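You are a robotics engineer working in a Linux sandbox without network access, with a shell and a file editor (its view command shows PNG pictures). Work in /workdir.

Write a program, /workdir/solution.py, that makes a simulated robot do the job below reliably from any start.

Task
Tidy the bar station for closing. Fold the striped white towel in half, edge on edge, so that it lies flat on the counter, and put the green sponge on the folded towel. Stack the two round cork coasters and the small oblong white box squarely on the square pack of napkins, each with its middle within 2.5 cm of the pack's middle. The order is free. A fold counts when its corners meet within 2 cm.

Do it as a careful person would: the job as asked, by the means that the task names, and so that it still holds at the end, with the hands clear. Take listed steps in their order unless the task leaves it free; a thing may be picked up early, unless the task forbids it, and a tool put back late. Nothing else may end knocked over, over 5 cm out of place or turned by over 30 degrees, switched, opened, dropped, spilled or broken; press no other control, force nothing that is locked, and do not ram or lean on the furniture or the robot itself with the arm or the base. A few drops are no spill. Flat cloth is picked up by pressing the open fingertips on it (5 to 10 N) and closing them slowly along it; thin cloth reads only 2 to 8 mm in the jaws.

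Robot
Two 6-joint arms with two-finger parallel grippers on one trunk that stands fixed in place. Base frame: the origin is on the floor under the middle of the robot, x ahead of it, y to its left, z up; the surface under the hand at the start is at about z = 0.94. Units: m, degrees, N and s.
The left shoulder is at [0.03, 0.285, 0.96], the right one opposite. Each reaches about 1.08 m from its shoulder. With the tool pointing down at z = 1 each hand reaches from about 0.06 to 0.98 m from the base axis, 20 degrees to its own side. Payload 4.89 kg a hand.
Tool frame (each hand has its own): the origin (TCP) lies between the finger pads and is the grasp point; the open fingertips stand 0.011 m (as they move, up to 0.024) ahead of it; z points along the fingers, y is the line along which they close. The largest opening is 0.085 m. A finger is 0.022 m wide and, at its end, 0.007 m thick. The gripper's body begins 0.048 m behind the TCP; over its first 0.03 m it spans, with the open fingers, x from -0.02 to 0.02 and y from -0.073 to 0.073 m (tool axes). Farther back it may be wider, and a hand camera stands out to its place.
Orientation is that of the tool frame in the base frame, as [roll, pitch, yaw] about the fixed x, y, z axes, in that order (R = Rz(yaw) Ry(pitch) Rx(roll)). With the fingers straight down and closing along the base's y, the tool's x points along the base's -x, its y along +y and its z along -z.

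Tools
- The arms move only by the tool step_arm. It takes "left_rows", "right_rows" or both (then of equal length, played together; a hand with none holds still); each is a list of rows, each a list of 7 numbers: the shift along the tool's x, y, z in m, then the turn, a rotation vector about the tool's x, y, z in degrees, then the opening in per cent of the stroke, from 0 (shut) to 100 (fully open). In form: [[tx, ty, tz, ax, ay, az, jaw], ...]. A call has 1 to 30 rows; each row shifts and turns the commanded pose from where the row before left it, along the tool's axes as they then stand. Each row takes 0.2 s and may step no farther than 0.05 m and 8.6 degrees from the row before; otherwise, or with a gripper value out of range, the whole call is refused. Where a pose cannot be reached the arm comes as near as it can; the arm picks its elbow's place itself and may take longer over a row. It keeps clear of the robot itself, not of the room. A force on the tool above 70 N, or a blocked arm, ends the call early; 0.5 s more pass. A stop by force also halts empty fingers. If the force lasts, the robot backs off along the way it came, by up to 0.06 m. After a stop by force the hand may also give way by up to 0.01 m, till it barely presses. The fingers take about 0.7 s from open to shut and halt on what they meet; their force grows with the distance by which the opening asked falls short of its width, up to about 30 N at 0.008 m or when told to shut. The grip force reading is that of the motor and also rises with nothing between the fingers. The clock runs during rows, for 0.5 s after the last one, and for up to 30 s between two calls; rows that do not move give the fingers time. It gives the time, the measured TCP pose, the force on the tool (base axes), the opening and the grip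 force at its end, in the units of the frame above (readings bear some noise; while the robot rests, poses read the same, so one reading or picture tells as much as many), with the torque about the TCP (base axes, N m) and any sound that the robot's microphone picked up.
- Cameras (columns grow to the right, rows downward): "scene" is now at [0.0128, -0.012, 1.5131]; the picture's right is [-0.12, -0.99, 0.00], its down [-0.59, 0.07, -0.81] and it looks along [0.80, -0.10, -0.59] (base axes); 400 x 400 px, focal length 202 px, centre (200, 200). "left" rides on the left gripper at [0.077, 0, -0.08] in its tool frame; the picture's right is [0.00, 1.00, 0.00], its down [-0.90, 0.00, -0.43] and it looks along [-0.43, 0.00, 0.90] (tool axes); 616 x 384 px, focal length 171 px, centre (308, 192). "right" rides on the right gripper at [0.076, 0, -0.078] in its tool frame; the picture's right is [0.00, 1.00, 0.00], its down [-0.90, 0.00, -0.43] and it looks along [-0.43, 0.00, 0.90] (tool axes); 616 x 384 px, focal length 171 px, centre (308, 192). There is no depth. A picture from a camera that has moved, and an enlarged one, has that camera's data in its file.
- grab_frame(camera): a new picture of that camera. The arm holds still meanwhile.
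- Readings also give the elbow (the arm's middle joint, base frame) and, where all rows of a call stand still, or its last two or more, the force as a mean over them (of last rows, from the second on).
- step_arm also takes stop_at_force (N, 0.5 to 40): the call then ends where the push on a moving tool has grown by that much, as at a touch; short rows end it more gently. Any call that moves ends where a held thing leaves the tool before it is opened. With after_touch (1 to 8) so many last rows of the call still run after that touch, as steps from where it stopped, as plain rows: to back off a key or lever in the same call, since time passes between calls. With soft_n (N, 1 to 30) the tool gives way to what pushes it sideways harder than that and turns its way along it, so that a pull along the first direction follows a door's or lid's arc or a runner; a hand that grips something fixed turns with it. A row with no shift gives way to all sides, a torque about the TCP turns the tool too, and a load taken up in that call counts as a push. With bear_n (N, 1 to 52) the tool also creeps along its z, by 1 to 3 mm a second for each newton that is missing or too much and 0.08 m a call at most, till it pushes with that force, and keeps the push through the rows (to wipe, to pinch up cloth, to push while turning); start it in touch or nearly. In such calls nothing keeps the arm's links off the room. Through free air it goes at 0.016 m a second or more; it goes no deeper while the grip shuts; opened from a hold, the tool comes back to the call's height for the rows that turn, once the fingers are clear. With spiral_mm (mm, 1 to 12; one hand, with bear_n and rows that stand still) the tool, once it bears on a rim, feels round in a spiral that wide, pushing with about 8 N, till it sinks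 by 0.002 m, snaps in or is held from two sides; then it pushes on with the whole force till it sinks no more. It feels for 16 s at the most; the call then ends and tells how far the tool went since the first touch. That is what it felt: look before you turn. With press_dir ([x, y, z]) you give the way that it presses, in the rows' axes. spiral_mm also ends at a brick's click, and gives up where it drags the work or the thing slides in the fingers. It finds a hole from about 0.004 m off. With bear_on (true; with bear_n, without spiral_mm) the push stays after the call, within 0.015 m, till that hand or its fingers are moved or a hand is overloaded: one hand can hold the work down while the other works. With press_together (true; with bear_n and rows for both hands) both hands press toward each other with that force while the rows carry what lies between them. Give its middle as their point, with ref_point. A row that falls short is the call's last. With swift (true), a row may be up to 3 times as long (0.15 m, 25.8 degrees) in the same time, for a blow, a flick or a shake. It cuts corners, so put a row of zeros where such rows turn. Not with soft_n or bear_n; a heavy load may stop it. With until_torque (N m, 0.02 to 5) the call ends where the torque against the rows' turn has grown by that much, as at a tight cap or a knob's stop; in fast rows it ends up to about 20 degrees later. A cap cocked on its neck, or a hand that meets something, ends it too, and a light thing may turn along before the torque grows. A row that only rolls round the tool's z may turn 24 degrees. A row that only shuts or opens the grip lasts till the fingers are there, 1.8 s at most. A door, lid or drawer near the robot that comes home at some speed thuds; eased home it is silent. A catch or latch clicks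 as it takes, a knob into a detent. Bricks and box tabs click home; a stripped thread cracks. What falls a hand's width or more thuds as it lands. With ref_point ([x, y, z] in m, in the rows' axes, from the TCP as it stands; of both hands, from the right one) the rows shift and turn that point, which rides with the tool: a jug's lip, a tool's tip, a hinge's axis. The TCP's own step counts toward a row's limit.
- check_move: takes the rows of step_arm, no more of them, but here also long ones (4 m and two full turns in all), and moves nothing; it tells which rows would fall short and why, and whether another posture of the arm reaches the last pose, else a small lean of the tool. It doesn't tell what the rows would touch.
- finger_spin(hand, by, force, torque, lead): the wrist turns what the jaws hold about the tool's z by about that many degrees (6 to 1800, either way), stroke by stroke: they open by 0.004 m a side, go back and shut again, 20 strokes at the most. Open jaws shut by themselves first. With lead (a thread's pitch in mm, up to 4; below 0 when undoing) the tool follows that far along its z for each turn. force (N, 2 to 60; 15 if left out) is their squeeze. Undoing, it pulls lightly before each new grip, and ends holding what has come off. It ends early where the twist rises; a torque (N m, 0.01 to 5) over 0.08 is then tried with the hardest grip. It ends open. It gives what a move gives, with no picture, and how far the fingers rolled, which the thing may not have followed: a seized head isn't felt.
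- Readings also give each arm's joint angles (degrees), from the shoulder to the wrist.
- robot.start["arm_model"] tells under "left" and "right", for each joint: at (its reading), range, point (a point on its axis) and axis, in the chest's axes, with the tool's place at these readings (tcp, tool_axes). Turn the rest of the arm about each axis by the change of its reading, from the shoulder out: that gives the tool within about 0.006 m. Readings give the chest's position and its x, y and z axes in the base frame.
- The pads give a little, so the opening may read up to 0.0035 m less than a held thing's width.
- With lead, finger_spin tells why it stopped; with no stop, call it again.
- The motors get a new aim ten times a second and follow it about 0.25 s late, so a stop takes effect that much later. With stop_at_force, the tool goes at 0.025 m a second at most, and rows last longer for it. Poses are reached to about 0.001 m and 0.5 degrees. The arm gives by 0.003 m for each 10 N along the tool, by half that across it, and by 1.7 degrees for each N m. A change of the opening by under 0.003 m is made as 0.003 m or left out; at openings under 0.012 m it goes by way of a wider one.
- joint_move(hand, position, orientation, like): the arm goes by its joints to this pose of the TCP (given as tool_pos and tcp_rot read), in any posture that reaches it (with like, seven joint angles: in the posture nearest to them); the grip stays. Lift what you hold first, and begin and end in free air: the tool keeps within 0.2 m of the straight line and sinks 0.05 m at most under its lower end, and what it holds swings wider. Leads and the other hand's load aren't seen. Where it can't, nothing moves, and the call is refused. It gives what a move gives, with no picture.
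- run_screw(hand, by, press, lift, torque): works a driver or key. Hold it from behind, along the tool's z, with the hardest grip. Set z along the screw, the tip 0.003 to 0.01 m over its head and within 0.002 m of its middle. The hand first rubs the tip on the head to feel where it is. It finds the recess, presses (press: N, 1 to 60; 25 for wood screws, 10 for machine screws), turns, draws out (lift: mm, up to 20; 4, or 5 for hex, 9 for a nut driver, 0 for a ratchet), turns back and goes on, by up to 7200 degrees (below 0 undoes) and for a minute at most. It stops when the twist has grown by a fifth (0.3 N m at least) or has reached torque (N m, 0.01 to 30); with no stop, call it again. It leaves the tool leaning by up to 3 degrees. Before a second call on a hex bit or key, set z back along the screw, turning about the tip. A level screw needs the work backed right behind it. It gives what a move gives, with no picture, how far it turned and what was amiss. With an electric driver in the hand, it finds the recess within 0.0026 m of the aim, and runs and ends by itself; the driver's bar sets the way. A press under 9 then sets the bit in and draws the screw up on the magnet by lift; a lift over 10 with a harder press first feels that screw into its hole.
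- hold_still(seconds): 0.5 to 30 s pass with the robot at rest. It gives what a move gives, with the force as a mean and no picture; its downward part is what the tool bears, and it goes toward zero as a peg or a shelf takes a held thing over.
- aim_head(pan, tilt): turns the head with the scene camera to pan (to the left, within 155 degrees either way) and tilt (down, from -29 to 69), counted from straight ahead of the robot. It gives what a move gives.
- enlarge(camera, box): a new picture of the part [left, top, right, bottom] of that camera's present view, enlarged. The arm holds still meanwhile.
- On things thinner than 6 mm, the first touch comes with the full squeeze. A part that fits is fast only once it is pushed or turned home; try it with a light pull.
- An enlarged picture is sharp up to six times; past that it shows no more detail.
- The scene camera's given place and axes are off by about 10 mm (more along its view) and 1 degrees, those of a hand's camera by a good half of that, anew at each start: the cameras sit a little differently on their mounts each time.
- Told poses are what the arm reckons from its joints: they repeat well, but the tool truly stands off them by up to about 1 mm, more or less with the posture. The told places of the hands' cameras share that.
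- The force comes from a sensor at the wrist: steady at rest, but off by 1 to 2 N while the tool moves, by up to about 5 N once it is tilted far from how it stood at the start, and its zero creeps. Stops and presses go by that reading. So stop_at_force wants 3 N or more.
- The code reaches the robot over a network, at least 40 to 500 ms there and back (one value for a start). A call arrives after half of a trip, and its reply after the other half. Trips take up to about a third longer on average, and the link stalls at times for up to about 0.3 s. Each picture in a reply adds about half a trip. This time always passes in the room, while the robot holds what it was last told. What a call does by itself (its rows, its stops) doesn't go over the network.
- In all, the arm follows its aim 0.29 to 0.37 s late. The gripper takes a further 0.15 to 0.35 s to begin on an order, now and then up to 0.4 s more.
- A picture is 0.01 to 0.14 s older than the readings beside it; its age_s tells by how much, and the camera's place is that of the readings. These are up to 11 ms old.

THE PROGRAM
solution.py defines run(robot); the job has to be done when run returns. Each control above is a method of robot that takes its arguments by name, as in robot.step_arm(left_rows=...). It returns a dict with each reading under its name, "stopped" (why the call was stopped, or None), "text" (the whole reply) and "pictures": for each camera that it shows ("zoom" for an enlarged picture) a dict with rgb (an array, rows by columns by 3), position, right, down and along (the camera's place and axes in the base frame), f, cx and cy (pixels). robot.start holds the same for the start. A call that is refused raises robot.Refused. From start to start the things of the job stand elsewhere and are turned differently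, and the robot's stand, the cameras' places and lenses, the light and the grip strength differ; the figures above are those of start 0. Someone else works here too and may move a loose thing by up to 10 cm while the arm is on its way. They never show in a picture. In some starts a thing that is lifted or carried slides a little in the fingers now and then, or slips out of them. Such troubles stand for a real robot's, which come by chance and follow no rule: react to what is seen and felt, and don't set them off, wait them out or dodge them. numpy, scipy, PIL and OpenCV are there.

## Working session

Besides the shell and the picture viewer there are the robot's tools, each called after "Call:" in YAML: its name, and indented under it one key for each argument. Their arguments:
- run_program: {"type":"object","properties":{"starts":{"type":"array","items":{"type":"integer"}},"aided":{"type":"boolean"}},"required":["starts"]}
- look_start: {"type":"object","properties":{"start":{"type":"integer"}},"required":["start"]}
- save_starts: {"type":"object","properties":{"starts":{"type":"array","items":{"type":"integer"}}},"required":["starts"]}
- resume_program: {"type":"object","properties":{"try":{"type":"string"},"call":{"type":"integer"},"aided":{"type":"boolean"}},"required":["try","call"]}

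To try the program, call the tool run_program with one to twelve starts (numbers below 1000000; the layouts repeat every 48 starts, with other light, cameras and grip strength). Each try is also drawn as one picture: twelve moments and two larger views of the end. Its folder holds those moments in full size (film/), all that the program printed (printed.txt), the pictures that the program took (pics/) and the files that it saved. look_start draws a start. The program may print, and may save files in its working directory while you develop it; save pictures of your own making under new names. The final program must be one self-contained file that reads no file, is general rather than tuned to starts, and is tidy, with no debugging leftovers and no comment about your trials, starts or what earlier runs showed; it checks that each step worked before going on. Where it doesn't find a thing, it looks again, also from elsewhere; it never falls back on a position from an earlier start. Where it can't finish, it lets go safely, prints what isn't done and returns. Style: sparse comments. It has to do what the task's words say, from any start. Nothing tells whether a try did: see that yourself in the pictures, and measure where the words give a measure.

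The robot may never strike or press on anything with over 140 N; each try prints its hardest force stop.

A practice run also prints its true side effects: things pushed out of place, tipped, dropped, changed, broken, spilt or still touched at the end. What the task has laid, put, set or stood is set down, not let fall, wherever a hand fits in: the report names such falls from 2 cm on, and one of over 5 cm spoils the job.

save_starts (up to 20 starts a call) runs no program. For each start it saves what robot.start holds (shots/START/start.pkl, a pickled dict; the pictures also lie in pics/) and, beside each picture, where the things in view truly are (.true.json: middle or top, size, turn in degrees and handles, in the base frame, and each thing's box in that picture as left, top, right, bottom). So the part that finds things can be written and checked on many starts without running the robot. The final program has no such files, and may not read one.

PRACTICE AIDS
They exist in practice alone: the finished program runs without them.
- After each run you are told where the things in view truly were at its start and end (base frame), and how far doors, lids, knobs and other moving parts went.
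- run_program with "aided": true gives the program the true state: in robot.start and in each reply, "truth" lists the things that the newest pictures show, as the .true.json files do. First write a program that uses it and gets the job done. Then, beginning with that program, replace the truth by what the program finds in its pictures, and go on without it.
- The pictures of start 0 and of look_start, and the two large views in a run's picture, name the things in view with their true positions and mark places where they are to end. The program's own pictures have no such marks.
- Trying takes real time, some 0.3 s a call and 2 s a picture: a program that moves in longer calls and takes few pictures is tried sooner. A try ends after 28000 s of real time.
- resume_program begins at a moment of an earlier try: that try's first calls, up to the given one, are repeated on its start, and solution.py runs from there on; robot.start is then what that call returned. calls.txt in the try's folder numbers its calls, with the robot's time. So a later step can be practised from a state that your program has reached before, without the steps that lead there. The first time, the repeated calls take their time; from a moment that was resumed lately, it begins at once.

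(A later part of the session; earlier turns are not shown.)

```bash
cd /workdir/dev; cat p2_vision.py
```

```text
# ---------------------------------------------------------------- vision

class Grid:
    """A raster over the counter whose first index runs along x."""

    def __init__(self, low, high, step):
        self.low, self.step = np.array(low, float), step
        self.xy = np.stack(np.meshgrid(*(np.arange(a, b, step) for a, b in zip(low, high)), indexing="ij"), axis=-1)

    def index(self, points):
        return (np.asarray(points)[..., :2] - self.low) / self.step

    def read(self, raster, points):
        i = np.rint(self.index(points)).astype(int)
        return raster[np.clip(i[..., 0], 0, raster.shape[0] - 1), np.clip(i[..., 1], 0, raster.shape[1] - 1)]


AREA = Grid((0.27, -0.66), (1.26, 0.66), 0.003)


class Camera:
    """What is learnt about a hand camera: its mounting error and its colour cast."""

    def __init__(self):
        self.error, self.tint = np.zeros(6), np.ones(3, np.float32)

    def balance(self, views):
        """Take the commonest colour of the counter as neutral."""
        rgb = np.vstack([image[valid] for image, valid in (view.flat(AREA, COUNTER) for view in views)])
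        grey = rgb.mean(axis=1)
        plain = (grey > np.median(grey)) & (rgb.max(axis=1) < 240) & (np.ptp(rgb, axis=1) < 0.3 * grey)
        colours = rgb[plain] / grey[plain, None]
        tint = np.median(colours, axis=0)
        for _ in range(8):
            tint = np.average(colours, axis=0, weights=np.exp(-(((colours - tint) / 0.03) ** 2).sum(axis=1)))
        self.tint = self.tint * tint.astype(np.float32)


class View:
    """One picture of a hand camera."""

    def __init__(self, picture, camera):
        self.camera, self.rgb = camera, picture["rgb"].astype(np.float32)
        self.told = np.array(picture["position"]), np.array([picture[k] for k in ("right", "down", "along")])
        self.focal, self.centre = picture["f"], np.array([picture["cx"], picture["cy"]]) - 0.5
        self.clear = np.pad(np.ones(np.subtract(self.rgb.shape[:2], 4), np.uint8), 2)

    def pose(self, error=None):
        error = self.camera.error if error is None else error
        return self.told[0] + error[:3] @ self.told[1], rotation(error[3:]) @ self.told[1]

    def project(self, points):
        position, axes = self.pose()
        local = (points - position) @ axes.T
        return self.centre + self.focal * local[..., :2] / np.maximum(local[..., 2:], 1e-3), local[..., 2]

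    def on_plane(self, pixel, z, error=None):
        position, axes = self.pose(error)
        ray = np.append((pixel - self.centre) / self.focal, 1) @ axes
        return (position + ray * (z - position[2]) / ray[2])[:2]

    def blur(self, points):
        """How much of the counter one pixel covers there."""
        position, axes = self.pose()
        d = points - position
        depth = np.maximum(d @ axes[2], 1e-3)
        return np.sqrt(depth ** 3 / np.abs(d[..., 2])) / self.focal + 4e-4 * (np.linalg.norm(d, axis=-1) / d[..., 2]) ** 2

    def hide_hull(self, corners):
        pixels = np.clip(self.project(corners)[0], -3000, 3000).astype(np.int32)
        hull = cv2.convexHull(pixels)
        cv2.fillConvexPoly(self.clear, hull, 0)
        cv2.polylines(self.clear, [hull], True, 0, 9 if self.camera.error.any() else 17)

    def hide_thing(self, thing):
        self.hide_hull(np.array([at(xy, z) for xy in thing.outline()[0] for z in (thing.foot, thing.top)]))

    def hide_balls(self, centres, radii):
        position, axes = self.pose()
        height, width = self.clear.shape
        pixels = np.dstack(np.meshgrid(np.arange(1.5, width, 4), np.arange(1.5, height, 4)))
        rays = np.dstack([(pixels - self.centre) / self.focal, np.ones(pixels.shape[:2])]) @ axes
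        rays /= np.linalg.norm(rays, axis=-1, keepdims=True)
        tangent = np.sqrt(np.maximum(((centres - position) ** 2).sum(axis=1) - (radii + 0.012) ** 2, 0))
        free = (rays @ (centres - position).T <= tangent).all(axis=-1)
        self.clear &= cv2.resize(free.astype(np.uint8), (width, height), interpolation=cv2.INTER_NEAREST)

    def flat(self, grid, z):
        """The picture as seen from above on the plane z, and where it is valid."""
        points = np.dstack([grid.xy, np.full(grid.xy.shape[:2], z)])
        pixels, depth = self.project(points)
        pixels = np.clip(pixels, -10, 3000).astype(np.float32)
        d = self.pose()[0] - points
        valid = (cv2.remap(self.clear, pixels, None, cv2.INTER_NEAREST) > 0) & (depth > 0.02)
        valid &= d[..., 2] > 0.4 * np.linalg.norm(d, axis=-1)
        return cv2.remap(self.rgb, pixels, None, cv2.INTER_LINEAR, borderMode=cv2.BORDER_REPLICATE) / self.camera.tint, valid


def likeness(kind, rgb):
    """How much each pixel's colour is that of the kind of thing, from 0 to about 1."""
    r, g, b = np.moveaxis(rgb, -1, 0)
    total = r + g + b + 30
    if kind == "coaster":
        return np.clip((r - b) / total / 0.14, 0, 1) * np.clip((g / (r + 1) - 0.58) / 0.1, 0, 1) * np.clip(total / 250, 0, 1)
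    if kind == "sponge":
        return np.clip((g - np.maximum(r, b)) / total / 0.11, 0, 1)
    return np.minimum(np.minimum(r, g), b) / 200


def warmth(rgb):
    """Near 1 on the towel's warm white, low on steel, glare, dark things and strong colours."""
    r, g, b = np.moveaxis(cv2.GaussianBlur(rgb, (0, 0), 1), -1, 0)
    return np.clip(((r + g) / 2 - b) / (0.07 * g + 1), 0, g / 180) * (np.ptp([r, g, b], axis=0) < 0.2 * g)


def mosaic(views, z, feature, rank=0.3, grid=AREA, ceiling=256):
    """A low quantile of the feature over the views: glare moves from view to view and drops out."""
    layers = []
    for view in views:
        rgb, valid = view.flat(grid, z)
        layers.append(np.where(valid & ((rgb * view.camera.tint).max(axis=2) < ceiling), feature(rgb), np.inf))
    layers = np.sort(layers, axis=0)
    count = np.isfinite(layers).sum(axis=0)
    picked = np.take_along_axis(layers, (rank * np.maximum(count - 1, 0) + 0.5).astype(int)[None], axis=0)[0]
    return np.where(count > 0, picked, 0).astype(np.float32), count


def turns(kind):
    return {"coaster": [0], "pack": range(0, 90, 10)}.get(kind, range(0, 180, 10))


def candidates(views, kind, foot, allowed):
    """Places where a patch of the thing's shape and colour stands out, best first."""
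    image, count = mosaic(views, foot + SIZE[kind][2], lambda rgb: likeness(kind, rgb))
    image = cv2.GaussianBlur(image, (0, 0), 1)
    near = Grid((-0.081, -0.081), (0.082, 0.082), AREA.step).xy
    scores = []
    for yaw in turns(kind):
        outside = Thing(kind, np.zeros(2), yaw).outside(near)
        inner, ring = (outside < -0.003) & (outside > -0.016), (outside > 0.003) & (outside < 0.018)
        sectors = np.rint(np.degrees(np.arctan2(near[..., 1], near[..., 0])) / 90 - yaw / 90) % 4
        steps = [cv2.filter2D(image, -1, (inner & q) / (inner & q).sum() - (ring & q) / (ring & q).sum())
                 for q in (sectors == k for k in range(4))]
        scores.append(np.mean(steps, axis=0) + np.min(steps, axis=0))
    best, which = np.max(scores, axis=0), np.argmax(scores, axis=0)
    best[(count == 0) | ~allowed] = 0
    peaks = np.argwhere((best == ndimage.maximum_filter(best, 13)) & (best > 0.12))
    peaks = sorted(map(tuple, peaks), key=lambda i: -best[i])[:5]
    return [Thing(kind, AREA.xy[i], turns(kind)[which[i]], foot) for i in peaks]


def fit(view, thing, reach):
    """Fit the thing's outline in one view; gives the fitted thing and how well its edges show, or None."""
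    white = thing.kind not in ("coaster", "sponge")
    camera = view.pose()[0]
    margin = 1.5 * thing.radius + reach + 0.05
    grid = Grid(thing.xy - margin, thing.xy + margin, 0.001)
    rgb, valid = view.flat(grid, thing.top)
    if not grid.read(ndimage.maximum_filter(valid[::4, ::4], 25).repeat(4, 0).repeat(4, 1), thing.xy):
        return None
    image = cv2.GaussianBlur(likeness(thing.kind, rgb), (0, 0), 1.2)
    span = int(reach / grid.step)
    shifts = np.moveaxis(np.mgrid[-span:span + 1, -span:span + 1], 0, -1)[:, :, None] * grid.step
    tries = [0] if thing.kind == "coaster" else np.arange(-3, 4) * (4 if reach > 0.008 else 1.5)
    scores = []
    for turn in tries:
        points, normals = replace(thing, yaw=thing.yaw + turn).outline()
        if not white:
            facing = ((camera[:2] - points) * normals).sum(axis=1) > 0
            points[facing] += (camera[:2] - points[facing]) * (thing.top - thing.foot) / (camera[2] - thing.foot)
        inner, outer = (points + shifts + side * 0.002 * normals for side in (-1, 1))
        seen = grid.read(valid, inner) & grid.read(valid, outer)
        step = grid.read(image, inner) - grid.read(image, outer)
        edge = np.abs(step) / (np.abs(step) + 0.15) * np.where(step > 0, 1, 0.6 * white)
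        if white:
            deep = grid.read(image, points + shifts - 0.005 * normals)
            uneven = np.abs(deep - np.median(deep, axis=-1, keepdims=True))
            edge = edge - 0.7 * uneven / (uneven + 0.4)
        share = seen.mean(axis=-1)
        scores.append(np.where(share >= 0.6 + 0.1 * white, (edge * seen).mean(axis=-1) / np.maximum(share, 0.01), -1))
    scores = np.array(scores)
    k, i, j = np.unravel_index(scores.argmax(), scores.shape)
    if scores[k, i, j] < 0 or scores[k, max(i - 1, 0):i + 2, max(j - 1, 0):j + 2].min() == -1:
        return None
    weight = np.maximum(scores - 0.95 * scores[k, i, j], 0)
    k_mean, i_mean, j_mean = ndimage.center_of_mass(weight)
    moved = replace(thing, xy=thing.xy + (np.array([i_mean, j_mean]) - span) * grid.step,
                    yaw=thing.yaw + np.interp(k_mean, range(len(tries)), tries))
    return moved, float(scores[k, i, j])


def refine(views, thing, reach):
    """Agree the thing's place among the views; gives it, its support and the single fits."""
    fits = [(view, *found) for view in views if (found := fit(view, thing, reach))]
    if not fits:
        return thing, 0.0, []
    xy, yaw = np.array([f[1].xy for f in fits]), np.array([f[1].yaw for f in fits])
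    score = np.array([f[2] for f in fits]) + 1e-6
    sharp = np.array([1 / (f[0].blur(at(thing.xy, thing.top)) + 0.001) for f in fits])
    weight = score ** 3 * sharp ** 2
    agree = 1 / (1 + (np.linalg.norm(xy[:, None] - xy, axis=-1) / (0.6 * reach)) ** 4)
    weight *= agree[np.argmax(agree @ weight)]
    thing = replace(thing, xy=np.average(xy, axis=0, weights=weight), yaw=np.average(yaw, weights=weight))
    return thing, float(np.average(score, weights=sharp * (0.1 + score))), fits


def disc(radius, grid):
    return cv2.getStructuringElement(cv2.MORPH_ELLIPSE, (2 * round(radius / grid.step) + 1,) * 2)


def cloth_outline(views, others, expected=None):
    """Edge points of the largest warm white patch, or None. What no view shows is taken to be as expected."""
    grid = Grid(AREA.low, AREA.xy[-1, -1], 0.002)
    image, count = mosaic(views, COUNTER + 0.002, warmth, 0.5, grid, 246)
    for thing in others:
        image[thing.outside(grid.xy) < 0.002] = 0
    level = max(0.5, cv2.blur(image, disc(0.04, grid).shape).max())
    if expected:
        image[(count == 0) & (expected.outside(grid.xy) < 0)] = level
    mask = cv2.morphologyEx((image > 0.57 * level).astype(np.uint8), cv2.MORPH_OPEN, disc(0.0015, grid))
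    mask = cv2.morphologyEx(mask, cv2.MORPH_CLOSE, disc(0.008, grid))
    mask = ndimage.binary_fill_holes(mask).astype(np.uint8)
    core = cv2.morphologyEx(mask, cv2.MORPH_OPEN, disc(0.03, grid))
    mask &= cv2.dilate(core, disc(0.016, grid))
    contours = cv2.findContours(mask, cv2.RETR_EXTERNAL, cv2.CHAIN_APPROX_NONE)[0]
    return grid.low + max(contours, key=cv2.contourArea)[:, 0, ::-1] * grid.step if contours else None


def quadrangle(points):
    """The four corners of an outline, in order round it."""
    turn = spin(cv2.minAreaRect(points.astype(np.float32))[2])
    corners = []
    for signs in ((1, 1), (-1, 1), (-1, -1), (1, -1)):
        local = points @ turn * signs
        near = local[np.linalg.norm(local - local[local.sum(axis=1).argmax()], axis=1) < 0.025]
        corners.append(turn @ (np.quantile(near, 0.75, axis=0) * signs))
    return np.array(corners)


def clutter_map(views, things):
    """Where something other than the job's things stands: dense edges or strong colour in most views."""
    def busy(rgb):
        grey = rgb.mean(axis=2) + 25
        edges = cv2.morphologyEx(np.log(grey), cv2.MORPH_GRADIENT, np.ones((3, 3)))
        return edges + np.maximum(np.ptp(rgb, axis=2) / grey - 0.15, 0)

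    free = np.min([thing.outside(AREA.xy) for thing in things], axis=0) > 0.01
    mask = (mosaic(views, COUNTER + 0.015, busy, 0.2)[0] > 0.19) & free
    mask = ndimage.binary_fill_holes(cv2.morphologyEx(mask.astype(np.uint8), cv2.MORPH_CLOSE, disc(0.009, AREA))) & free
    core = cv2.morphologyEx(mask.astype(np.uint8), cv2.MORPH_OPEN, disc(0.027, AREA))
    return mask & (cv2.dilate(core, disc(0.009, AREA)) > 0)


def calibrate(marks, cameras):
    """Set the cameras' mounting errors so that all views agree on the marks, each a thing with its fits."""
    sights = [(k, view, view.project(at(found.xy, found.top))[0], found.top, score ** 2 / view.blur(at(found.xy, found.top)))
              for k, (_, fits) in enumerate(marks) for view, found, score in fits if score > 0.3]
    spread = np.tile([0.004, 0.004, 0.004, 0.5, 0.5, 0.5], 2)

    def misfit(x):
        errors, places = dict(zip(cameras, (x[:12] * spread).reshape(2, 6))), x[12:].reshape(-1, 2) / 100
        return np.concatenate([x[:12]] + [3 * weight * (view.on_plane(pixel, z, errors[view.camera]) - places[k])
                                          for k, view, pixel, z, weight in sights])

    x = np.concatenate([np.concatenate([c.error for c in cameras]) / spread] + [thing.xy * 100 for thing, _ in marks])
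    x = optimize.least_squares(misfit, x, loss="soft_l1", max_nfev=25).x
    for camera, error in zip(cameras, (x[:12] * spread).reshape(2, 6)):
        camera.error = error
```

```bash
cd /workdir/dev; cat p3_plan.py
```

```text
# ---------------------------------------------------------------- planning

FAIR, DEAR = 4.0, 8.0
PUSH_GAP = 0.006
PINCH_JAW, PINCH_INSET, PINCH_BIAS = 44, 0.023, 0.0015
# The hanging towel's way down, as (draw toward the robot, height of the fingertips).
LAY = ((0, 0.145), (0.005, 0.135), (0.08, 0.105), (0.13, 0.06), (0.165, 0.012))
TIP = np.array([0, 0, tip_length(0)])
SHUT_FINGERS = finger_edges(0, np.arange(0, 0.045, 0.001))


def standing(R, jaw, anchor, xy, z):
    """The pose that has the tool point `anchor` over xy and its lowest fingertip at z."""
    return Pose(at(xy - (R @ anchor)[:2], z - (finger_edges(jaw) @ R[2]).min()), R, jaw)


def beside(thing, R, way, foot_gap):
    """Shut fingers that just meet the thing's side when they move along `way` toward its middle."""
    height = SHUT_FINGERS @ R[2]
    points = SHUT_FINGERS[height < height.min() + thing.top - thing.foot - foot_gap]
    ahead = points @ R[:2].T @ way
    lead = np.average(points, axis=0, weights=np.maximum(ahead - ahead.max() + 0.002, 0))
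    ray = thing.xy - np.arange(0.02, 0.07, 0.0005)[:, None] * way
    rim = ray[np.abs(thing.outside(ray)).argmin()]
    return standing(R, 0, lead, rim - way * (ahead.max() - lead @ R[:2].T @ way), thing.foot + foot_gap)


def rim_holds(coaster):
    """Ways to clamp a coaster between the shut fingers of both hands, each with its cost."""
    for axis, lean in itertools.product(range(30, 151, 10), (0, 8, 15, 21, 26, 31, 36, 41)):
        line = heading(axis)
        hold = {}
        for hand in HANDS:
            way = -SIDE[hand] * line
            hold[hand] = beside(coaster, rotation(at(-lean * line)) @ attitude(bearing(way), 2.5 * way), way, 0.0005)
        yield lean / 80 + ((axis - 90) / 60) ** 2, hold


def side_holds(thing):
    """Ways to grip a block across its width with one hand, each with its cost."""
    jaw = 100 * (thing.size[1] - (0.015 if thing.kind == "sponge" else 0)) / STROKE
    anchor = np.array([0, 0, tip_length(jaw) - 0.01])
    for hand, flip, skew, lean, offset in itertools.product(HANDS, (0, 180), (0, 9, -9, 18, -18),
                                                            (0, 12, -12, 22, -22, 30, -30, 37, -37, 43, -43, 48, -48),
                                                            (0, 0.012, 0.022)):
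        line = heading(thing.yaw + skew)
        xy = thing.xy - np.copysign(offset, lean) * heading(thing.yaw)
        pose = standing(attitude(thing.yaw + skew + flip, lean * line), jaw, anchor, xy, thing.foot + 0.005)
        yield (lean / 60) ** 2 + (skew / 22) ** 2 + (offset / 0.03) ** 2 + abs(lean) / 200, {hand: pose}


def aligned(thing, hold):
    """The block as it lies once the jaws have squared it."""
    yaw = yaw_and_lean(next(iter(hold.values())).R)[0]
    return replace(thing, yaw=thing.yaw + wrap(yaw - thing.yaw, 180))


def loosened(hold, gap=0.009):
    """The hold as it stands before it takes the thing."""
    if len(hold) == 1:
        return with_jaw(hold, 100)
    line = unit(at(hold["left"].p - hold["right"].p))
    return {hand: pose.shifted(SIDE[hand] * gap * line) for hand, pose in hold.items()}


def swept(corners, shift):
    """Points on the edge of a quadrangle at some stages of a shift."""
    rim = np.vstack([np.linspace(a, b, 30) for a, b in zip(corners, np.roll(corners, 1, axis=0))])
    return rim + np.linspace(0, 1, 8)[:, None, None] * shift


class Scene:
    """What stands on the counter, and plans that keep within reach and clear of it."""

    def __init__(self, arms, things, clutter):
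        self.arms, self.things, self.barred = arms, things, []
        self.room = (ndimage.distance_transform_edt(~clutter) - ndimage.distance_transform_edt(clutter)) * AREA.step
        rims = np.rint(AREA.index(np.vstack([thing.outline()[0] for thing in things.values()]))).astype(np.int32)
        known = cv2.fillConvexPoly(np.zeros(clutter.shape, np.uint8), cv2.convexHull(rims[:, ::-1].copy()), 1)
        self.inside = (ndimage.distance_transform_edt(known) - ndimage.distance_transform_edt(1 - known)) * AREA.step

    def others(self, *names):
        return [thing for name, thing in self.things.items() if name not in names]

    def obstacles(self, name, thing):
        """The other things, but for those on which the thing lies."""
        return [other for other in self.others(name) if other.top > thing.foot + 0.002 or other.outside(thing.xy) > 0]

    def cost(self, hold, others):
        """How awkward the poses are: infinite out of reach or in a collision, high close to clutter."""
        total = 2.5 * sum(alike(hold, failed) for failed in self.barred)
        for hand, pose in hold.items():
            slack, roll, (*_, elbow) = self.arms[hand].solve(pose)
            if slack < 0.005 or abs(roll) > 171 or self.arms[hand].solve(pose.back(0.03))[0] < 0.002:
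                return np.inf
            total += 0.4 * np.exp(-slack / 0.015) + 0.3 * (roll / 170) ** 2
            total += 100 * max(min(0.33 - SIDE[hand] * elbow[1], -0.03 - elbow[0]), 0)
        balls = [self.arms[hand].spheres(pose) for hand, pose in hold.items()]
        gaps = []
        if len(balls) == 2:
            (a, ra), (b, rb) = balls
            gaps.append((np.linalg.norm(a[:, None] - b, axis=-1) - ra[:, None] - rb).min())
        for pose, (centres, radii) in zip(hold.values(), balls):
            gaps.append((centres[:, 2] - radii).min() - COUNTER)
            skin = pose.place(np.vstack([finger_edges(pose.jaw, (0, 0.01, 0.02)), *gripper_parts(pose.jaw)]))
            points, size = np.vstack([skin, centres]), np.concatenate([np.zeros(len(skin)), radii])
            gaps += [(np.maximum(thing.outside(points), points[:, 2] - thing.top) - size).min() for thing in others]
            clutter = (np.maximum(AREA.read(self.room, points), points[:, 2] - COUNTER - 0.045) - size).min()
            total += np.logaddexp(0, (0.006 - clutter) / 0.003) / 2
            # Clutter may be tall, so the arm keeps over the part of the counter that the job takes up.
            astray = np.minimum(-AREA.read(self.inside, centres), 0.2 - 3 * AREA.read(self.room, centres))
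            total += 70 * max(astray.max() - 0.05, 0) ** 2
        return np.inf if min(gaps) < 0.002 else total + np.exp(-np.array(gaps) / 0.004).sum()

    def carrier(self, name, goals, base=(), thing=None):
        """A function that gives, for a place of the thing, the cheapest (cost, hold, goal) to bring it to a goal."""
        thing = thing or self.things[name]
        others = self.obstacles(name, thing)
        holds = sorted((rim_holds if thing.kind == "coaster" else side_holds)(thing), key=lambda option: option[0])
        beyond, endings = self.others(name, *base), {}

        def ending(hold):
            gripped = thing if thing.kind == "coaster" else aligned(thing, hold)
            options = [(np.inf, None)]
            for price, goal in goals:
                turn = self.turn(hold, gripped, goal)
                price += (turn / 150) ** 2
                if price < min(option[0] for option in options):
                    goal = replace(goal, yaw=gripped.yaw + turn)
                    options.append((price + self.cost(loosened(carried(hold, gripped, goal)), beyond), goal))
            return min(options, key=lambda option: option[0])

        def plan(xy, limit=DEAR):
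            best = limit, None, None
            for k, (price, hold) in enumerate(holds):
                if price >= best[0]:
                    break
                if price + endings.get(k, (0,))[0] >= best[0]:
                    continue
                there = shifted(hold, at(xy - thing.xy))
                price += self.cost(loosened(there), others)
                if price < best[0] and np.isfinite(self.cost(there, ())):
                    if k not in endings:
                        endings[k] = ending(hold)
                    if price + endings[k][0] < best[0]:
                        best = price + endings[k][0], there, endings[k][1]
            return best if best[1] else None

        return plan

    def turn(self, hold, thing, goal):
        """The turn from the thing's yaw to the goal's that stays within the range of the last joint."""
        turn = wrap(goal.yaw - thing.yaw)
        if len(hold) == 2:
            return turn
        (hand, pose), = hold.items()
        roll = self.arms[hand].solve(carried(hold, thing, goal)[hand])[1] - self.arms[hand].solve(pose)[1]
        return roll + wrap(turn - roll)

    def clearance(self, points, others):
        """Free distance round points on the counter."""
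        return np.min([AREA.read(self.room, points)] + [thing.outside(points) for thing in others], axis=0)

    def spots(self, name):
        """Free places on the known counter, nearest to the middle of the reach first."""
        points = AREA.xy[::10, ::10].reshape(-1, 2)
        free = np.minimum(self.clearance(points, self.others(name)), AREA.read(self.inside, points) + 0.03)
        keep = free > self.things[name].radius + 0.01
        return points[keep][np.argsort(np.linalg.norm(points[keep] - (0.72, 0), axis=1) - 3 * np.minimum(free[keep], 0.1))]

    def pusher(self, name, xy, way, length):
        """The cheapest (cost, hold) that pushes the thing from xy along `way`."""
        thing, others, best = replace(self.things[name], xy=xy), self.others(name), (DEAR, None)
        for lean, aside, hand in itertools.product((0, 15, 25, 33, 39, 44, 48), (0, 25, -25, 45, -45), HANDS):
            arm, price = self.arms[hand], (lean / 50) ** 2 + (aside / 100) ** 2
            slant = lean * spin(aside) @ arm.outward(xy)
            probe = standing(attitude(0, slant), 0, TIP, xy - 0.04 * way, COUNTER)
            if price >= best[0] or (aside and not lean) or arm.solve(probe)[0] < 0:
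                continue
            for quarter in (90, 270, 0, 180):
                hold = {hand: beside(thing, attitude(bearing(way) + quarter, slant), way, 0.001 if thing.kind == "coaster" else 0.006)}
                worst = price + 0.1 * (quarter % 180 == 0)
                for distance in (-PUSH_GAP, length):
                    worst += self.cost(shifted(hold, at(distance * way)), others) / 2 if worst < best[0] else 0
                if worst < best[0] and arm.spheres(hold[hand])[0][0, 2] > thing.top + 0.03:
                    best = worst, hold
        return best

    def push_plan(self, name, plan):
        """The first of the cheapest pushes after which `plan` finds a way: (hold, way, length), or None."""
        thing, others = self.things[name], self.others(name)
        near = sorted(self.spots(name), key=lambda xy: norm(xy - thing.xy))
        havens = np.array(list(itertools.islice((xy for xy in near if plan(xy, FAIR / 2)), 6)))
        queue, seen, ticket = [], set(), itertools.count()

        def add(spent, xy, first, move=None):
            rest = 45 * np.linalg.norm(havens - xy, axis=1).min()
            heapq.heappush(queue, (spent + rest, next(ticket), spent, xy, first, move))

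        if len(havens):
            add(0, thing.xy, None)
        while queue and len(seen) < 60:
            *_, spent, xy, first, move = heapq.heappop(queue)
            cell = tuple(np.rint(xy / 0.015))
            if cell in seen:
                continue
            if move:
                price, hold = self.pusher(name, *move)
                if hold:
                    add(spent + price, xy, first or (hold, *move[1:]))
                continue
            seen.add(cell)
            if first and plan(xy, FAIR):
                return first
            for way, length in itertools.product(heading(np.arange(0, 360, 15)).T, (0.035, 0.06, 0.09)):
                track = xy + np.linspace(0, length, 6)[:, None] * way
                free = self.clearance(track, others) - thing.half[0], AREA.read(self.inside, track) - thing.half[1] + 0.025
                if all(f.min() >= min(0.008, f[0] - 0.003) for f in free):
                    add(spent + 1, track[-1], first, (xy, way, length))
        return None

    def relay(self, name, goals, base):
        """A carry to a free place from which the thing can be brought to a goal: (cost, hold, goal), or None."""
        thing = self.things[name]
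        if not self.carrier(name, [(0, thing)], base)(thing.xy):
            return None
        for xy, yaw in itertools.product(self.spots(name)[:24:4], (0, 30, -30, 90)):
            halt = replace(thing, xy=xy, yaw=yaw, foot=COUNTER)
            if self.carrier(name, goals, base, halt)(xy, FAIR):
                if found := self.carrier(name, [(0, halt), (0, replace(halt, yaw=yaw + 180))])(thing.xy):
                    return found
        return None

    def raised(self, hold, thing, others):
        """The hold lifted just so far that the hands and the thing in them pass over what stands near."""
        balls = [self.arms[hand].spheres(pose) for hand, pose in hold.items()]
        rim = thing.outline(3)[0]
        points = np.vstack([np.column_stack([rim, np.full(len(rim), thing.foot)])]
                           + [pose.place(np.vstack(gripper_parts(pose.jaw))) for pose in hold.values()]
                           + [centres - UP * radii[:, None] for centres, radii in balls])
        ridges = [(other.top + 0.013, other.outside(points)) for other in others]
        ridges.append((COUNTER + 0.05, AREA.read(self.room, points)))
        lift = max((top - 0.5 * np.maximum(distance - 0.03, 0) - points[:, 2]).max() for top, distance in ridges)
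        return shifted(hold, UP * max(lift, COUNTER + 0.024 - thing.foot))

    def middle_line(self, corners):
        """The places of the two pinches on the towel's line of folding, and the direction across that line."""
        spans = [(a + b - c - d) / 2 for a, b, c, d in (np.roll(corners, k, axis=0) for k in (0, 1))]
        depth, width = sorted(spans, key=lambda span: abs(unit(span)[1]))
        line = unit(unit(width) * np.sign(width[1]) + 4 * spin(90) @ unit(depth) * np.sign(depth[0]))
        across, reach = spin(-90) @ line, norm(width) / 2 - PINCH_INSET
        return {hand: corners.mean(axis=0) + SIDE[hand] * reach * line + PINCH_BIAS * across for hand in HANDS}, across

    def strain(self, corners):
        """How far the towel's middle lies beyond the easy reach of upright fingers."""
        poses = {hand: standing(attitude(0), 0, TIP, xy, COUNTER) for hand, xy in self.middle_line(corners)[0].items()}
        return max(0.03 - min(self.arms[hand].solve(pose)[0] for hand, pose in poses.items()), 0)

    def pulls(self, corners, others):
        """The shifts that ease the strain and keep the towel clear of the others, best first."""
        across, now = self.middle_line(corners)[1], self.strain(corners)
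        inward = -np.sign(corners[:, 1].mean()) * spin(90) @ across
        shifts = [aside * inward - back * across for back in np.arange(0, 0.2, 0.01) for aside in np.arange(0, 0.15, 0.01)]
        scored = [(self.strain(corners + shift) + 0.05 * norm(shift), shift) for shift in shifts if now > 0.012]
        for strain, shift in sorted(scored, key=lambda option: option[0]):
            if strain > now - 0.012:
                break
            free = self.clearance(swept(corners, shift), others).min(axis=1)
            if free.min() >= min(0.01, free[0]):
                yield shift

    def hindrance(self, corners):
        """A loose thing that keeps the towel from being drawn within reach, and goals for it out of the way, or None."""
        free, best = (next(self.pulls(corners, others), np.zeros(2)) for others in (self.others("towel"), [self.things["pack"]]))
        if self.strain(corners + free) < max(self.strain(corners + best) + 0.006, 0.018):
            return None
        track = swept(corners, best).reshape(-1, 2)
        name = min((name for name in self.things if name not in ("towel", "pack")), key=lambda n: self.things[n].outside(track).min())
        thing = self.things[name]
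        spots = [xy for xy in self.spots(name) if np.linalg.norm(track - xy, axis=1).min() > thing.radius + 0.03]
        return name, [(2 * norm(xy - thing.xy), replace(thing, xy=xy)) for xy in spots[:12]]

    def pull_plan(self, corners):
        """A drag by the near hem that brings the towel's middle within easy reach: (hold, shift), or None."""
        across = self.middle_line(corners)[1]
        line, others = spin(90) @ across, self.others("towel")
        hem = sorted(sorted(corners, key=lambda xy: xy @ across)[:2], key=lambda xy: -xy @ line)
        for shift in self.pulls(corners, others):
            hold = {}
            for hand, corner in zip(HANDS, hem):
                xy, yaw = corner + 0.03 * across - SIDE[hand] * 0.04 * line, bearing(-SIDE[hand] * line)
                poses = [standing(attitude(yaw, lean * self.arms[hand].outward(xy)), 0, TIP, xy, COUNTER) for lean in range(0, 40, 5)]
                hold[hand] = next((pose for pose in poses if self.arms[hand].solve(pose)[0] > 0.012), poses[-1])
            if self.cost(hold, others) + self.cost(shifted(hold, at(shift)), others) < DEAR:
                return hold, shift
        return None

    def pinch_plan(self, corners):
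        """Poses that pinch the towel at both ends of its middle line, as upright as the reach allows."""
        places, across = self.middle_line(corners)
        hold = {}
        for hand, xy in places.items():
            options = []
            for skew, lean in itertools.product(range(0, 61, 10), range(0, 41, 5)):
                yaw = bearing(across) - SIDE[hand] * (90 - skew)
                pose = standing(attitude(yaw, lean * heading(yaw)), PINCH_JAW + 0.25 * lean, TIP, xy, COUNTER)
                options.append((skew / 40 + lean / 40 + self.cost({hand: pose}, self.others("towel")), pose))
            hold[hand] = min(options, key=lambda option: option[0])[1]
        if not np.isfinite(self.cost(hold, self.others("towel"))):
            raise Trouble("the towel is out of reach")
        return hold

    def lay_plan(self, corners):
        """The holds by which the pinched towel is raised till it hangs double and is drawn down toward the robot."""
        places, across = self.middle_line(corners)
        options = []
        for lean, ahead in itertools.product((22, 29, 36, 12), (0.07, 0.035, 0, -0.03)):
            way = [{hand: standing(attitude(bearing(across) - SIDE[hand] * 90, lean * across), 0, TIP,
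                                   xy + (ahead - draw) * across, COUNTER + height) for hand, xy in places.items()}
                   for draw, height in LAY]
            price = abs(lean - 22) / 20 + np.interp(ahead, (-0.03, 0.035, 0.07), (5, 0.2, 0))
            options.append((price + sum(self.cost(way[k], self.others("towel")) for k in (0, -1)), way))
        price, way = min(options, key=lambda option: option[0])
        if not np.isfinite(price):
            raise Trouble("there is no room to lay the towel down")
        return way
```

```bash
cd /workdir/dev; cat p4_rig.py; cat dbg.py
```

```text
# ---------------------------------------------------------------- motion

AIRY = COUNTER + 0.135


class Rig:
    """The robot, moved by poses in the base frame. A hold is a dict of poses by hand."""

    def __init__(self, robot):
        self.robot, self.state = robot, robot.start
        self.arms = {hand: Arm(robot.start, hand) for hand in HANDS}
        self.cameras = {hand: Camera() for hand in HANDS}
        self.jaw = dict.fromkeys(HANDS, 100.0)

    def pose(self, hand):
        R = Rotation.from_euler("xyz", self.state[hand + "_tcp_rot"], degrees=True).as_matrix()
        return Pose(np.array(self.state[hand + "_tool_pos"]), R, self.jaw[hand])

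    def now(self, hands=HANDS):
        return {hand: self.pose(hand) for hand in hands}

    def width(self, hand):
        return self.state[hand + "_grip_width"]

    def clamp_force(self):
        """The mean push on the two tools toward their cameras' side."""
        return np.mean([self.pose(hand).R[:, 0] @ self.state[hand + "_force"] for hand in HANDS])

    def within(self, hold):
        """The hold, drawn toward the robot as far as the reach demands."""
        for hand in list(hold) * 4:
            lack = 0.004 - self.arms[hand].solve(hold[hand])[0]
            if lack > 0:
                hold = shifted(hold, -at(lack * self.arms[hand].outward(hold[hand].p)))
        return hold

    def between(self, hand, a, b):
        """A function for the poses from a to b, and the angle turned; the last joint never passes its stop."""
        (yaw, lean), (yaw_b, lean_b) = yaw_and_lean(a.R), yaw_and_lean(b.R)
        roll = self.arms[hand].solve(b)[1] - self.arms[hand].solve(a)[1]
        turn = roll + wrap(yaw_b - yaw - roll)

        def pose(t):
            return Pose(a.p + t * (b.p - a.p), attitude(yaw + t * turn, lean + t * (lean_b - lean)), a.jaw + t * (b.jaw - a.jaw))

        return pose, abs(turn) + norm(lean_b - lean)

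    def path(self, *holds, step=0.036, least=1):
        path, last = [], self.now(holds[0])
        for hold in holds:
            legs = {hand: self.between(hand, last[hand], hold[hand]) for hand in hold}
            count = int(np.ceil(max(least, *(max(norm(hold[h].p - last[h].p) / step, legs[h][1] / 8) for h in hold))))
            path += [{hand: legs[hand][0](k / count) for hand in hold} for k in range(1, count + 1)]
            last = hold
        return path

    def play(self, path, **options):
        """Run through the holds, one a row; gives why the robot stopped early, or None."""
        rows = {}
        for hand in path[0]:
            poses = [self.pose(hand)] + [hold[hand] for hold in path]
            rows[hand] = np.array([[*(a.R.T @ (b.p - a.p)), *rotation_vector(a.R.T @ b.R), np.clip(b.jaw, 0, 100)]
                                   for a, b in zip(poses, poses[1:])]).tolist()
        for k in range(0, len(path), 30):
            try:
                self.state = self.robot.step_arm(**{hand + "_rows": rows[hand][k:k + 30] for hand in rows}, **options)
            except self.robot.Refused as refusal:
                raise Trouble(f"a move was refused: {refusal}")
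            self.jaw.update({hand: rows[hand][k:k + 30][-1][6] for hand in rows})
            if self.state["stopped"]:
                return self.state["stopped"]
        return None

    def miss(self, hold):
        return max(norm(self.pose(hand).p - pose.p) for hand, pose in hold.items())

    def follow(self, path, **options):
        path = [self.within(hold) for hold in path]
        stopped = self.play(path + path[-1:], **options)
        if stopped or self.miss(path[-1]) > 0.012:
            raise Trouble(f"a move fell short: {stopped or 'the pose was not reached'}")

    def move(self, *holds, step=0.036, least=1, **options):
        self.follow(self.path(*holds, step=step, least=least), **options)

    def feel(self, hold, force=4):
        """Go slowly until something is touched; gives the distance left."""
        self.play(self.path(hold, step=0.004), stop_at_force=force)
        return self.miss(hold)

    def touch_down(self, hold, depth):
        """Lower one hand after the other till it touches; gives the greatest height left above the hold."""
        for hand, pose in hold.items():
            self.feel({hand: pose.shifted(-depth * UP)})
        return max(self.pose(hand).p[2] - pose.p[2] for hand, pose in hold.items())

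    def grip(self, hands, jaw, rows=4):
        self.play([with_jaw(self.now(hands), jaw)] * rows)

    def travel(self, hold):
        """Go through free air, above all that stands on the counter; a hand that is not named parks."""
        idle = {hand: self.parked(hand) for hand in HANDS if hand not in hold}
        idle = {hand: pose for hand, pose in idle.items() if self.miss({hand: pose}) > 0.02}
        hold = {hand: self.within({hand: pose})[hand] for hand, pose in {**hold, **idle}.items()}
        stages = [hold]
        if self.miss(hold) > 0.05 or any(self.between(h, self.pose(h), hold[h])[1] > 15 for h in hold):
            stages[:0] = [{hand: pose.shifted(UP * max(0, AIRY - pose.lowest)) for hand, pose in end.items()}
                          for end in (self.now(hold), hold)]
        path = [{hand: self.within({hand: pose})[hand] for hand, pose in stage.items()} for stage in self.path(*stages)]
        if idle and len(idle) < len(hold) and min(map(self.apart, path)) < 0.03:
            self.travel({**self.now(), **idle})
            return self.travel({hand: pose for hand, pose in hold.items() if hand not in idle})
        self.follow(path)

    def apart(self, hold):
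        (a, ra), (b, rb) = (self.arms[hand].spheres(hold[hand]) for hand in HANDS)
        return (np.linalg.norm(a[:, None] - b, axis=-1) - ra[:, None] - rb).min()

    def parked(self, hand):
        return Pose(np.array([0.36, SIDE[hand] * 0.4, 1.2]), attitude(0))

    def view(self, hand, picture, load):
        """The picture with the hand, the other arm and the load masked out."""
        view = View(picture, self.cameras[hand])
        for part in gripper_parts(min(100, 100 * self.width(hand) / STROKE)):
            view.hide_hull(self.pose(hand).place(part))
        view.hide_balls(*self.arms[OTHER[hand]].spheres(self.pose(OTHER[hand])))
        if load:
            view.hide_thing(load)
        return view

    def look(self, hands=HANDS, load=None):
        return [self.view(hand, self.robot.grab_frame(camera=hand)["pictures"][hand], load) for hand in hands]


# ======== debug harness
import pickle, time
np.set_printoptions(precision=4, suppress=True, linewidth=200)
_LOG = open("log.txt", "w"); _PICS = []; _REV = []; _TRUTH = {}; _SEEN = {}
_TN = {'coaster': 'coaster', 'napkin pack': 'pack', 'cocktail pick box': 'box', 'sponge': 'sponge', 'bar towel': 'towel'}
def L(*a):
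    print(*a, file=_LOG, flush=True)
def _fmt(v):
    return np.array2string(np.asarray(v, float), precision=3, separator=',', suppress_small=True).replace(' ', '')
class _Bot:
    def __init__(s, r): s.r = r; s.start = r.start; s.Refused = r.Refused; s.n = 0; s.st = r.start
    def __getattr__(s, name):
        def call(**k):
            t = time.time(); o = getattr(s.r, name)(**k); s.n += 1
            if 'left_tool_pos' in o: s.st = o
            if name == 'grab_frame':
                for x in o.get('truth') or []:
                    if x['name'] in _TN:
                        c = np.array(x['centre']); seen = _SEEN.setdefault(x['name'], [])
                        if seen and min(norm(c - q) for q in seen[-4:]) > 0.008: L(f"  ** #{s.n} {x['name']} now at {x['centre']} tilt {x.get('tilt')}")
                        if not seen or min(norm(c - q) for q in seen[-4:]) > 0.008: seen.append(c)
                    if x['name'] in _TN: _TRUTH.setdefault((s.n, _TN[x['name']]), []).append(x)
                _PICS.append(dict(n=s.n, hand=k['camera'], pic={a: b for a, b in o['pictures'][k['camera']].items() if a != 'rgb'}, state={a: b for a, b in s.st.items() if a not in ('pictures', 'text', 'arm_model', 'truth')}))
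            elif name == 'step_arm':
                hs = [h for h in HANDS if h + '_rows' in k]
                L(f"  #{s.n} t={o['time']:.0f} {time.time()-t:.0f}s n={len(k[hs[0]+'_rows'])}", *[f"{a}={b}" for a, b in k.items() if 'rows' not in a],
                  *[f"{h[0]}{_fmt(o[h+'_tool_pos'])} F{_fmt(o[h+'_force'])} w{o[h+'_grip_width']*1000:.1f} g{o[h+'_grasp_force']:.0f}" for h in hs], ('STOP ' + o['stopped'][:90]) if o['stopped'] else '')
            return o
        return call
def _last(kind):
    ks = [k for k in _TRUTH if k[1] == kind]
    return _TRUTH[max(ks)] if ks else []
def _wrap(cls, name, after=None):
    f = getattr(cls, name)
    def g(self, *a, **k):
        L(name, *[x for x in a if isinstance(x, str)])
        try: r = f(self, *a, **k)
        except Trouble as t:
            L('  TROUBLE in', name, t); raise
        if after: after(self, r, *a)
        return r
    setattr(cls, name, g)
def _spot(self, r, name, *a):
    t = self.things[name]; T = _last(t.kind)
    e = min(T, key=lambda x: norm(np.array(x['centre'][:2]) - t.xy)) if T else None
    L(f"  -> {r} {_fmt(t.xy)} yaw {t.yaw:.0f} foot {t.foot:.3f}", f"true {e['centre']} tilt {e.get('tilt')} err {norm(np.array(e['centre'][:2]) - t.xy)*1000:.1f}" if e else '')
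def _towel(self, r, *a):
    T = _last('towel')
    L('  -> corners', _fmt(self.corners).replace('\n', ''), _fmt(self.things['towel'].size[:2]), *([T[0]['own_corners'], T[0]['top_z']] if T else []))
for _n in ('survey', 'fold', 'drag', 'pinch', 'lay', 'bring', 'push', 'take', 'ferry', 'set_down', 'release', 'find', 'let_go', 'lay_sponge', 'pile', 'smooth', 'review'):
    if hasattr(Job, _n): _wrap(Job, _n)
_wrap(Job, 'carry', lambda self, r, name, *a: _PICS[-1].update(after={k: dict(t.__dict__) for k, t in self.things.items()}, name=name, stack=list(self.stack)))
_wrap(Job, 'holding', lambda self, r: L('  ->', r, f"{self.rig.clamp_force() - self.load.rest:.1f}", [np.round(np.hstack(yaw_and_lean(p.R))) for p in self.load.hold.values()][0]))
_wrap(Job, 'stack_has_moved', lambda self, r, *a: (L('  ->', r), _PICS[-1].update(load=self.held().__dict__, top=self.things[self.stack[-1]].__dict__))); _wrap(Job, 'spot', _spot); _wrap(Job, 'see_towel', _towel)
_review = Job.review
def _rv(self): _REV.append(1); _review(self)
Job.review = _rv
_refine = refine
def refine(views, thing, reach, *a):
    r = _refine(views, thing, reach, *a)
    if len(views) < 5 or _REV: L(f"     refine {thing.kind} {_fmt(r[0].xy)} r{reach} {r[1]:.2f} n{len(r[2])}")
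    return r
_run = run
def run(robot):
    try: _run(_Bot(robot))
    except Exception as e:
        import traceback; L(traceback.format_exc()); print('CRASH', repr(e))
    finally: pickle.dump(_PICS, open('pics.pkl', 'wb'))
```

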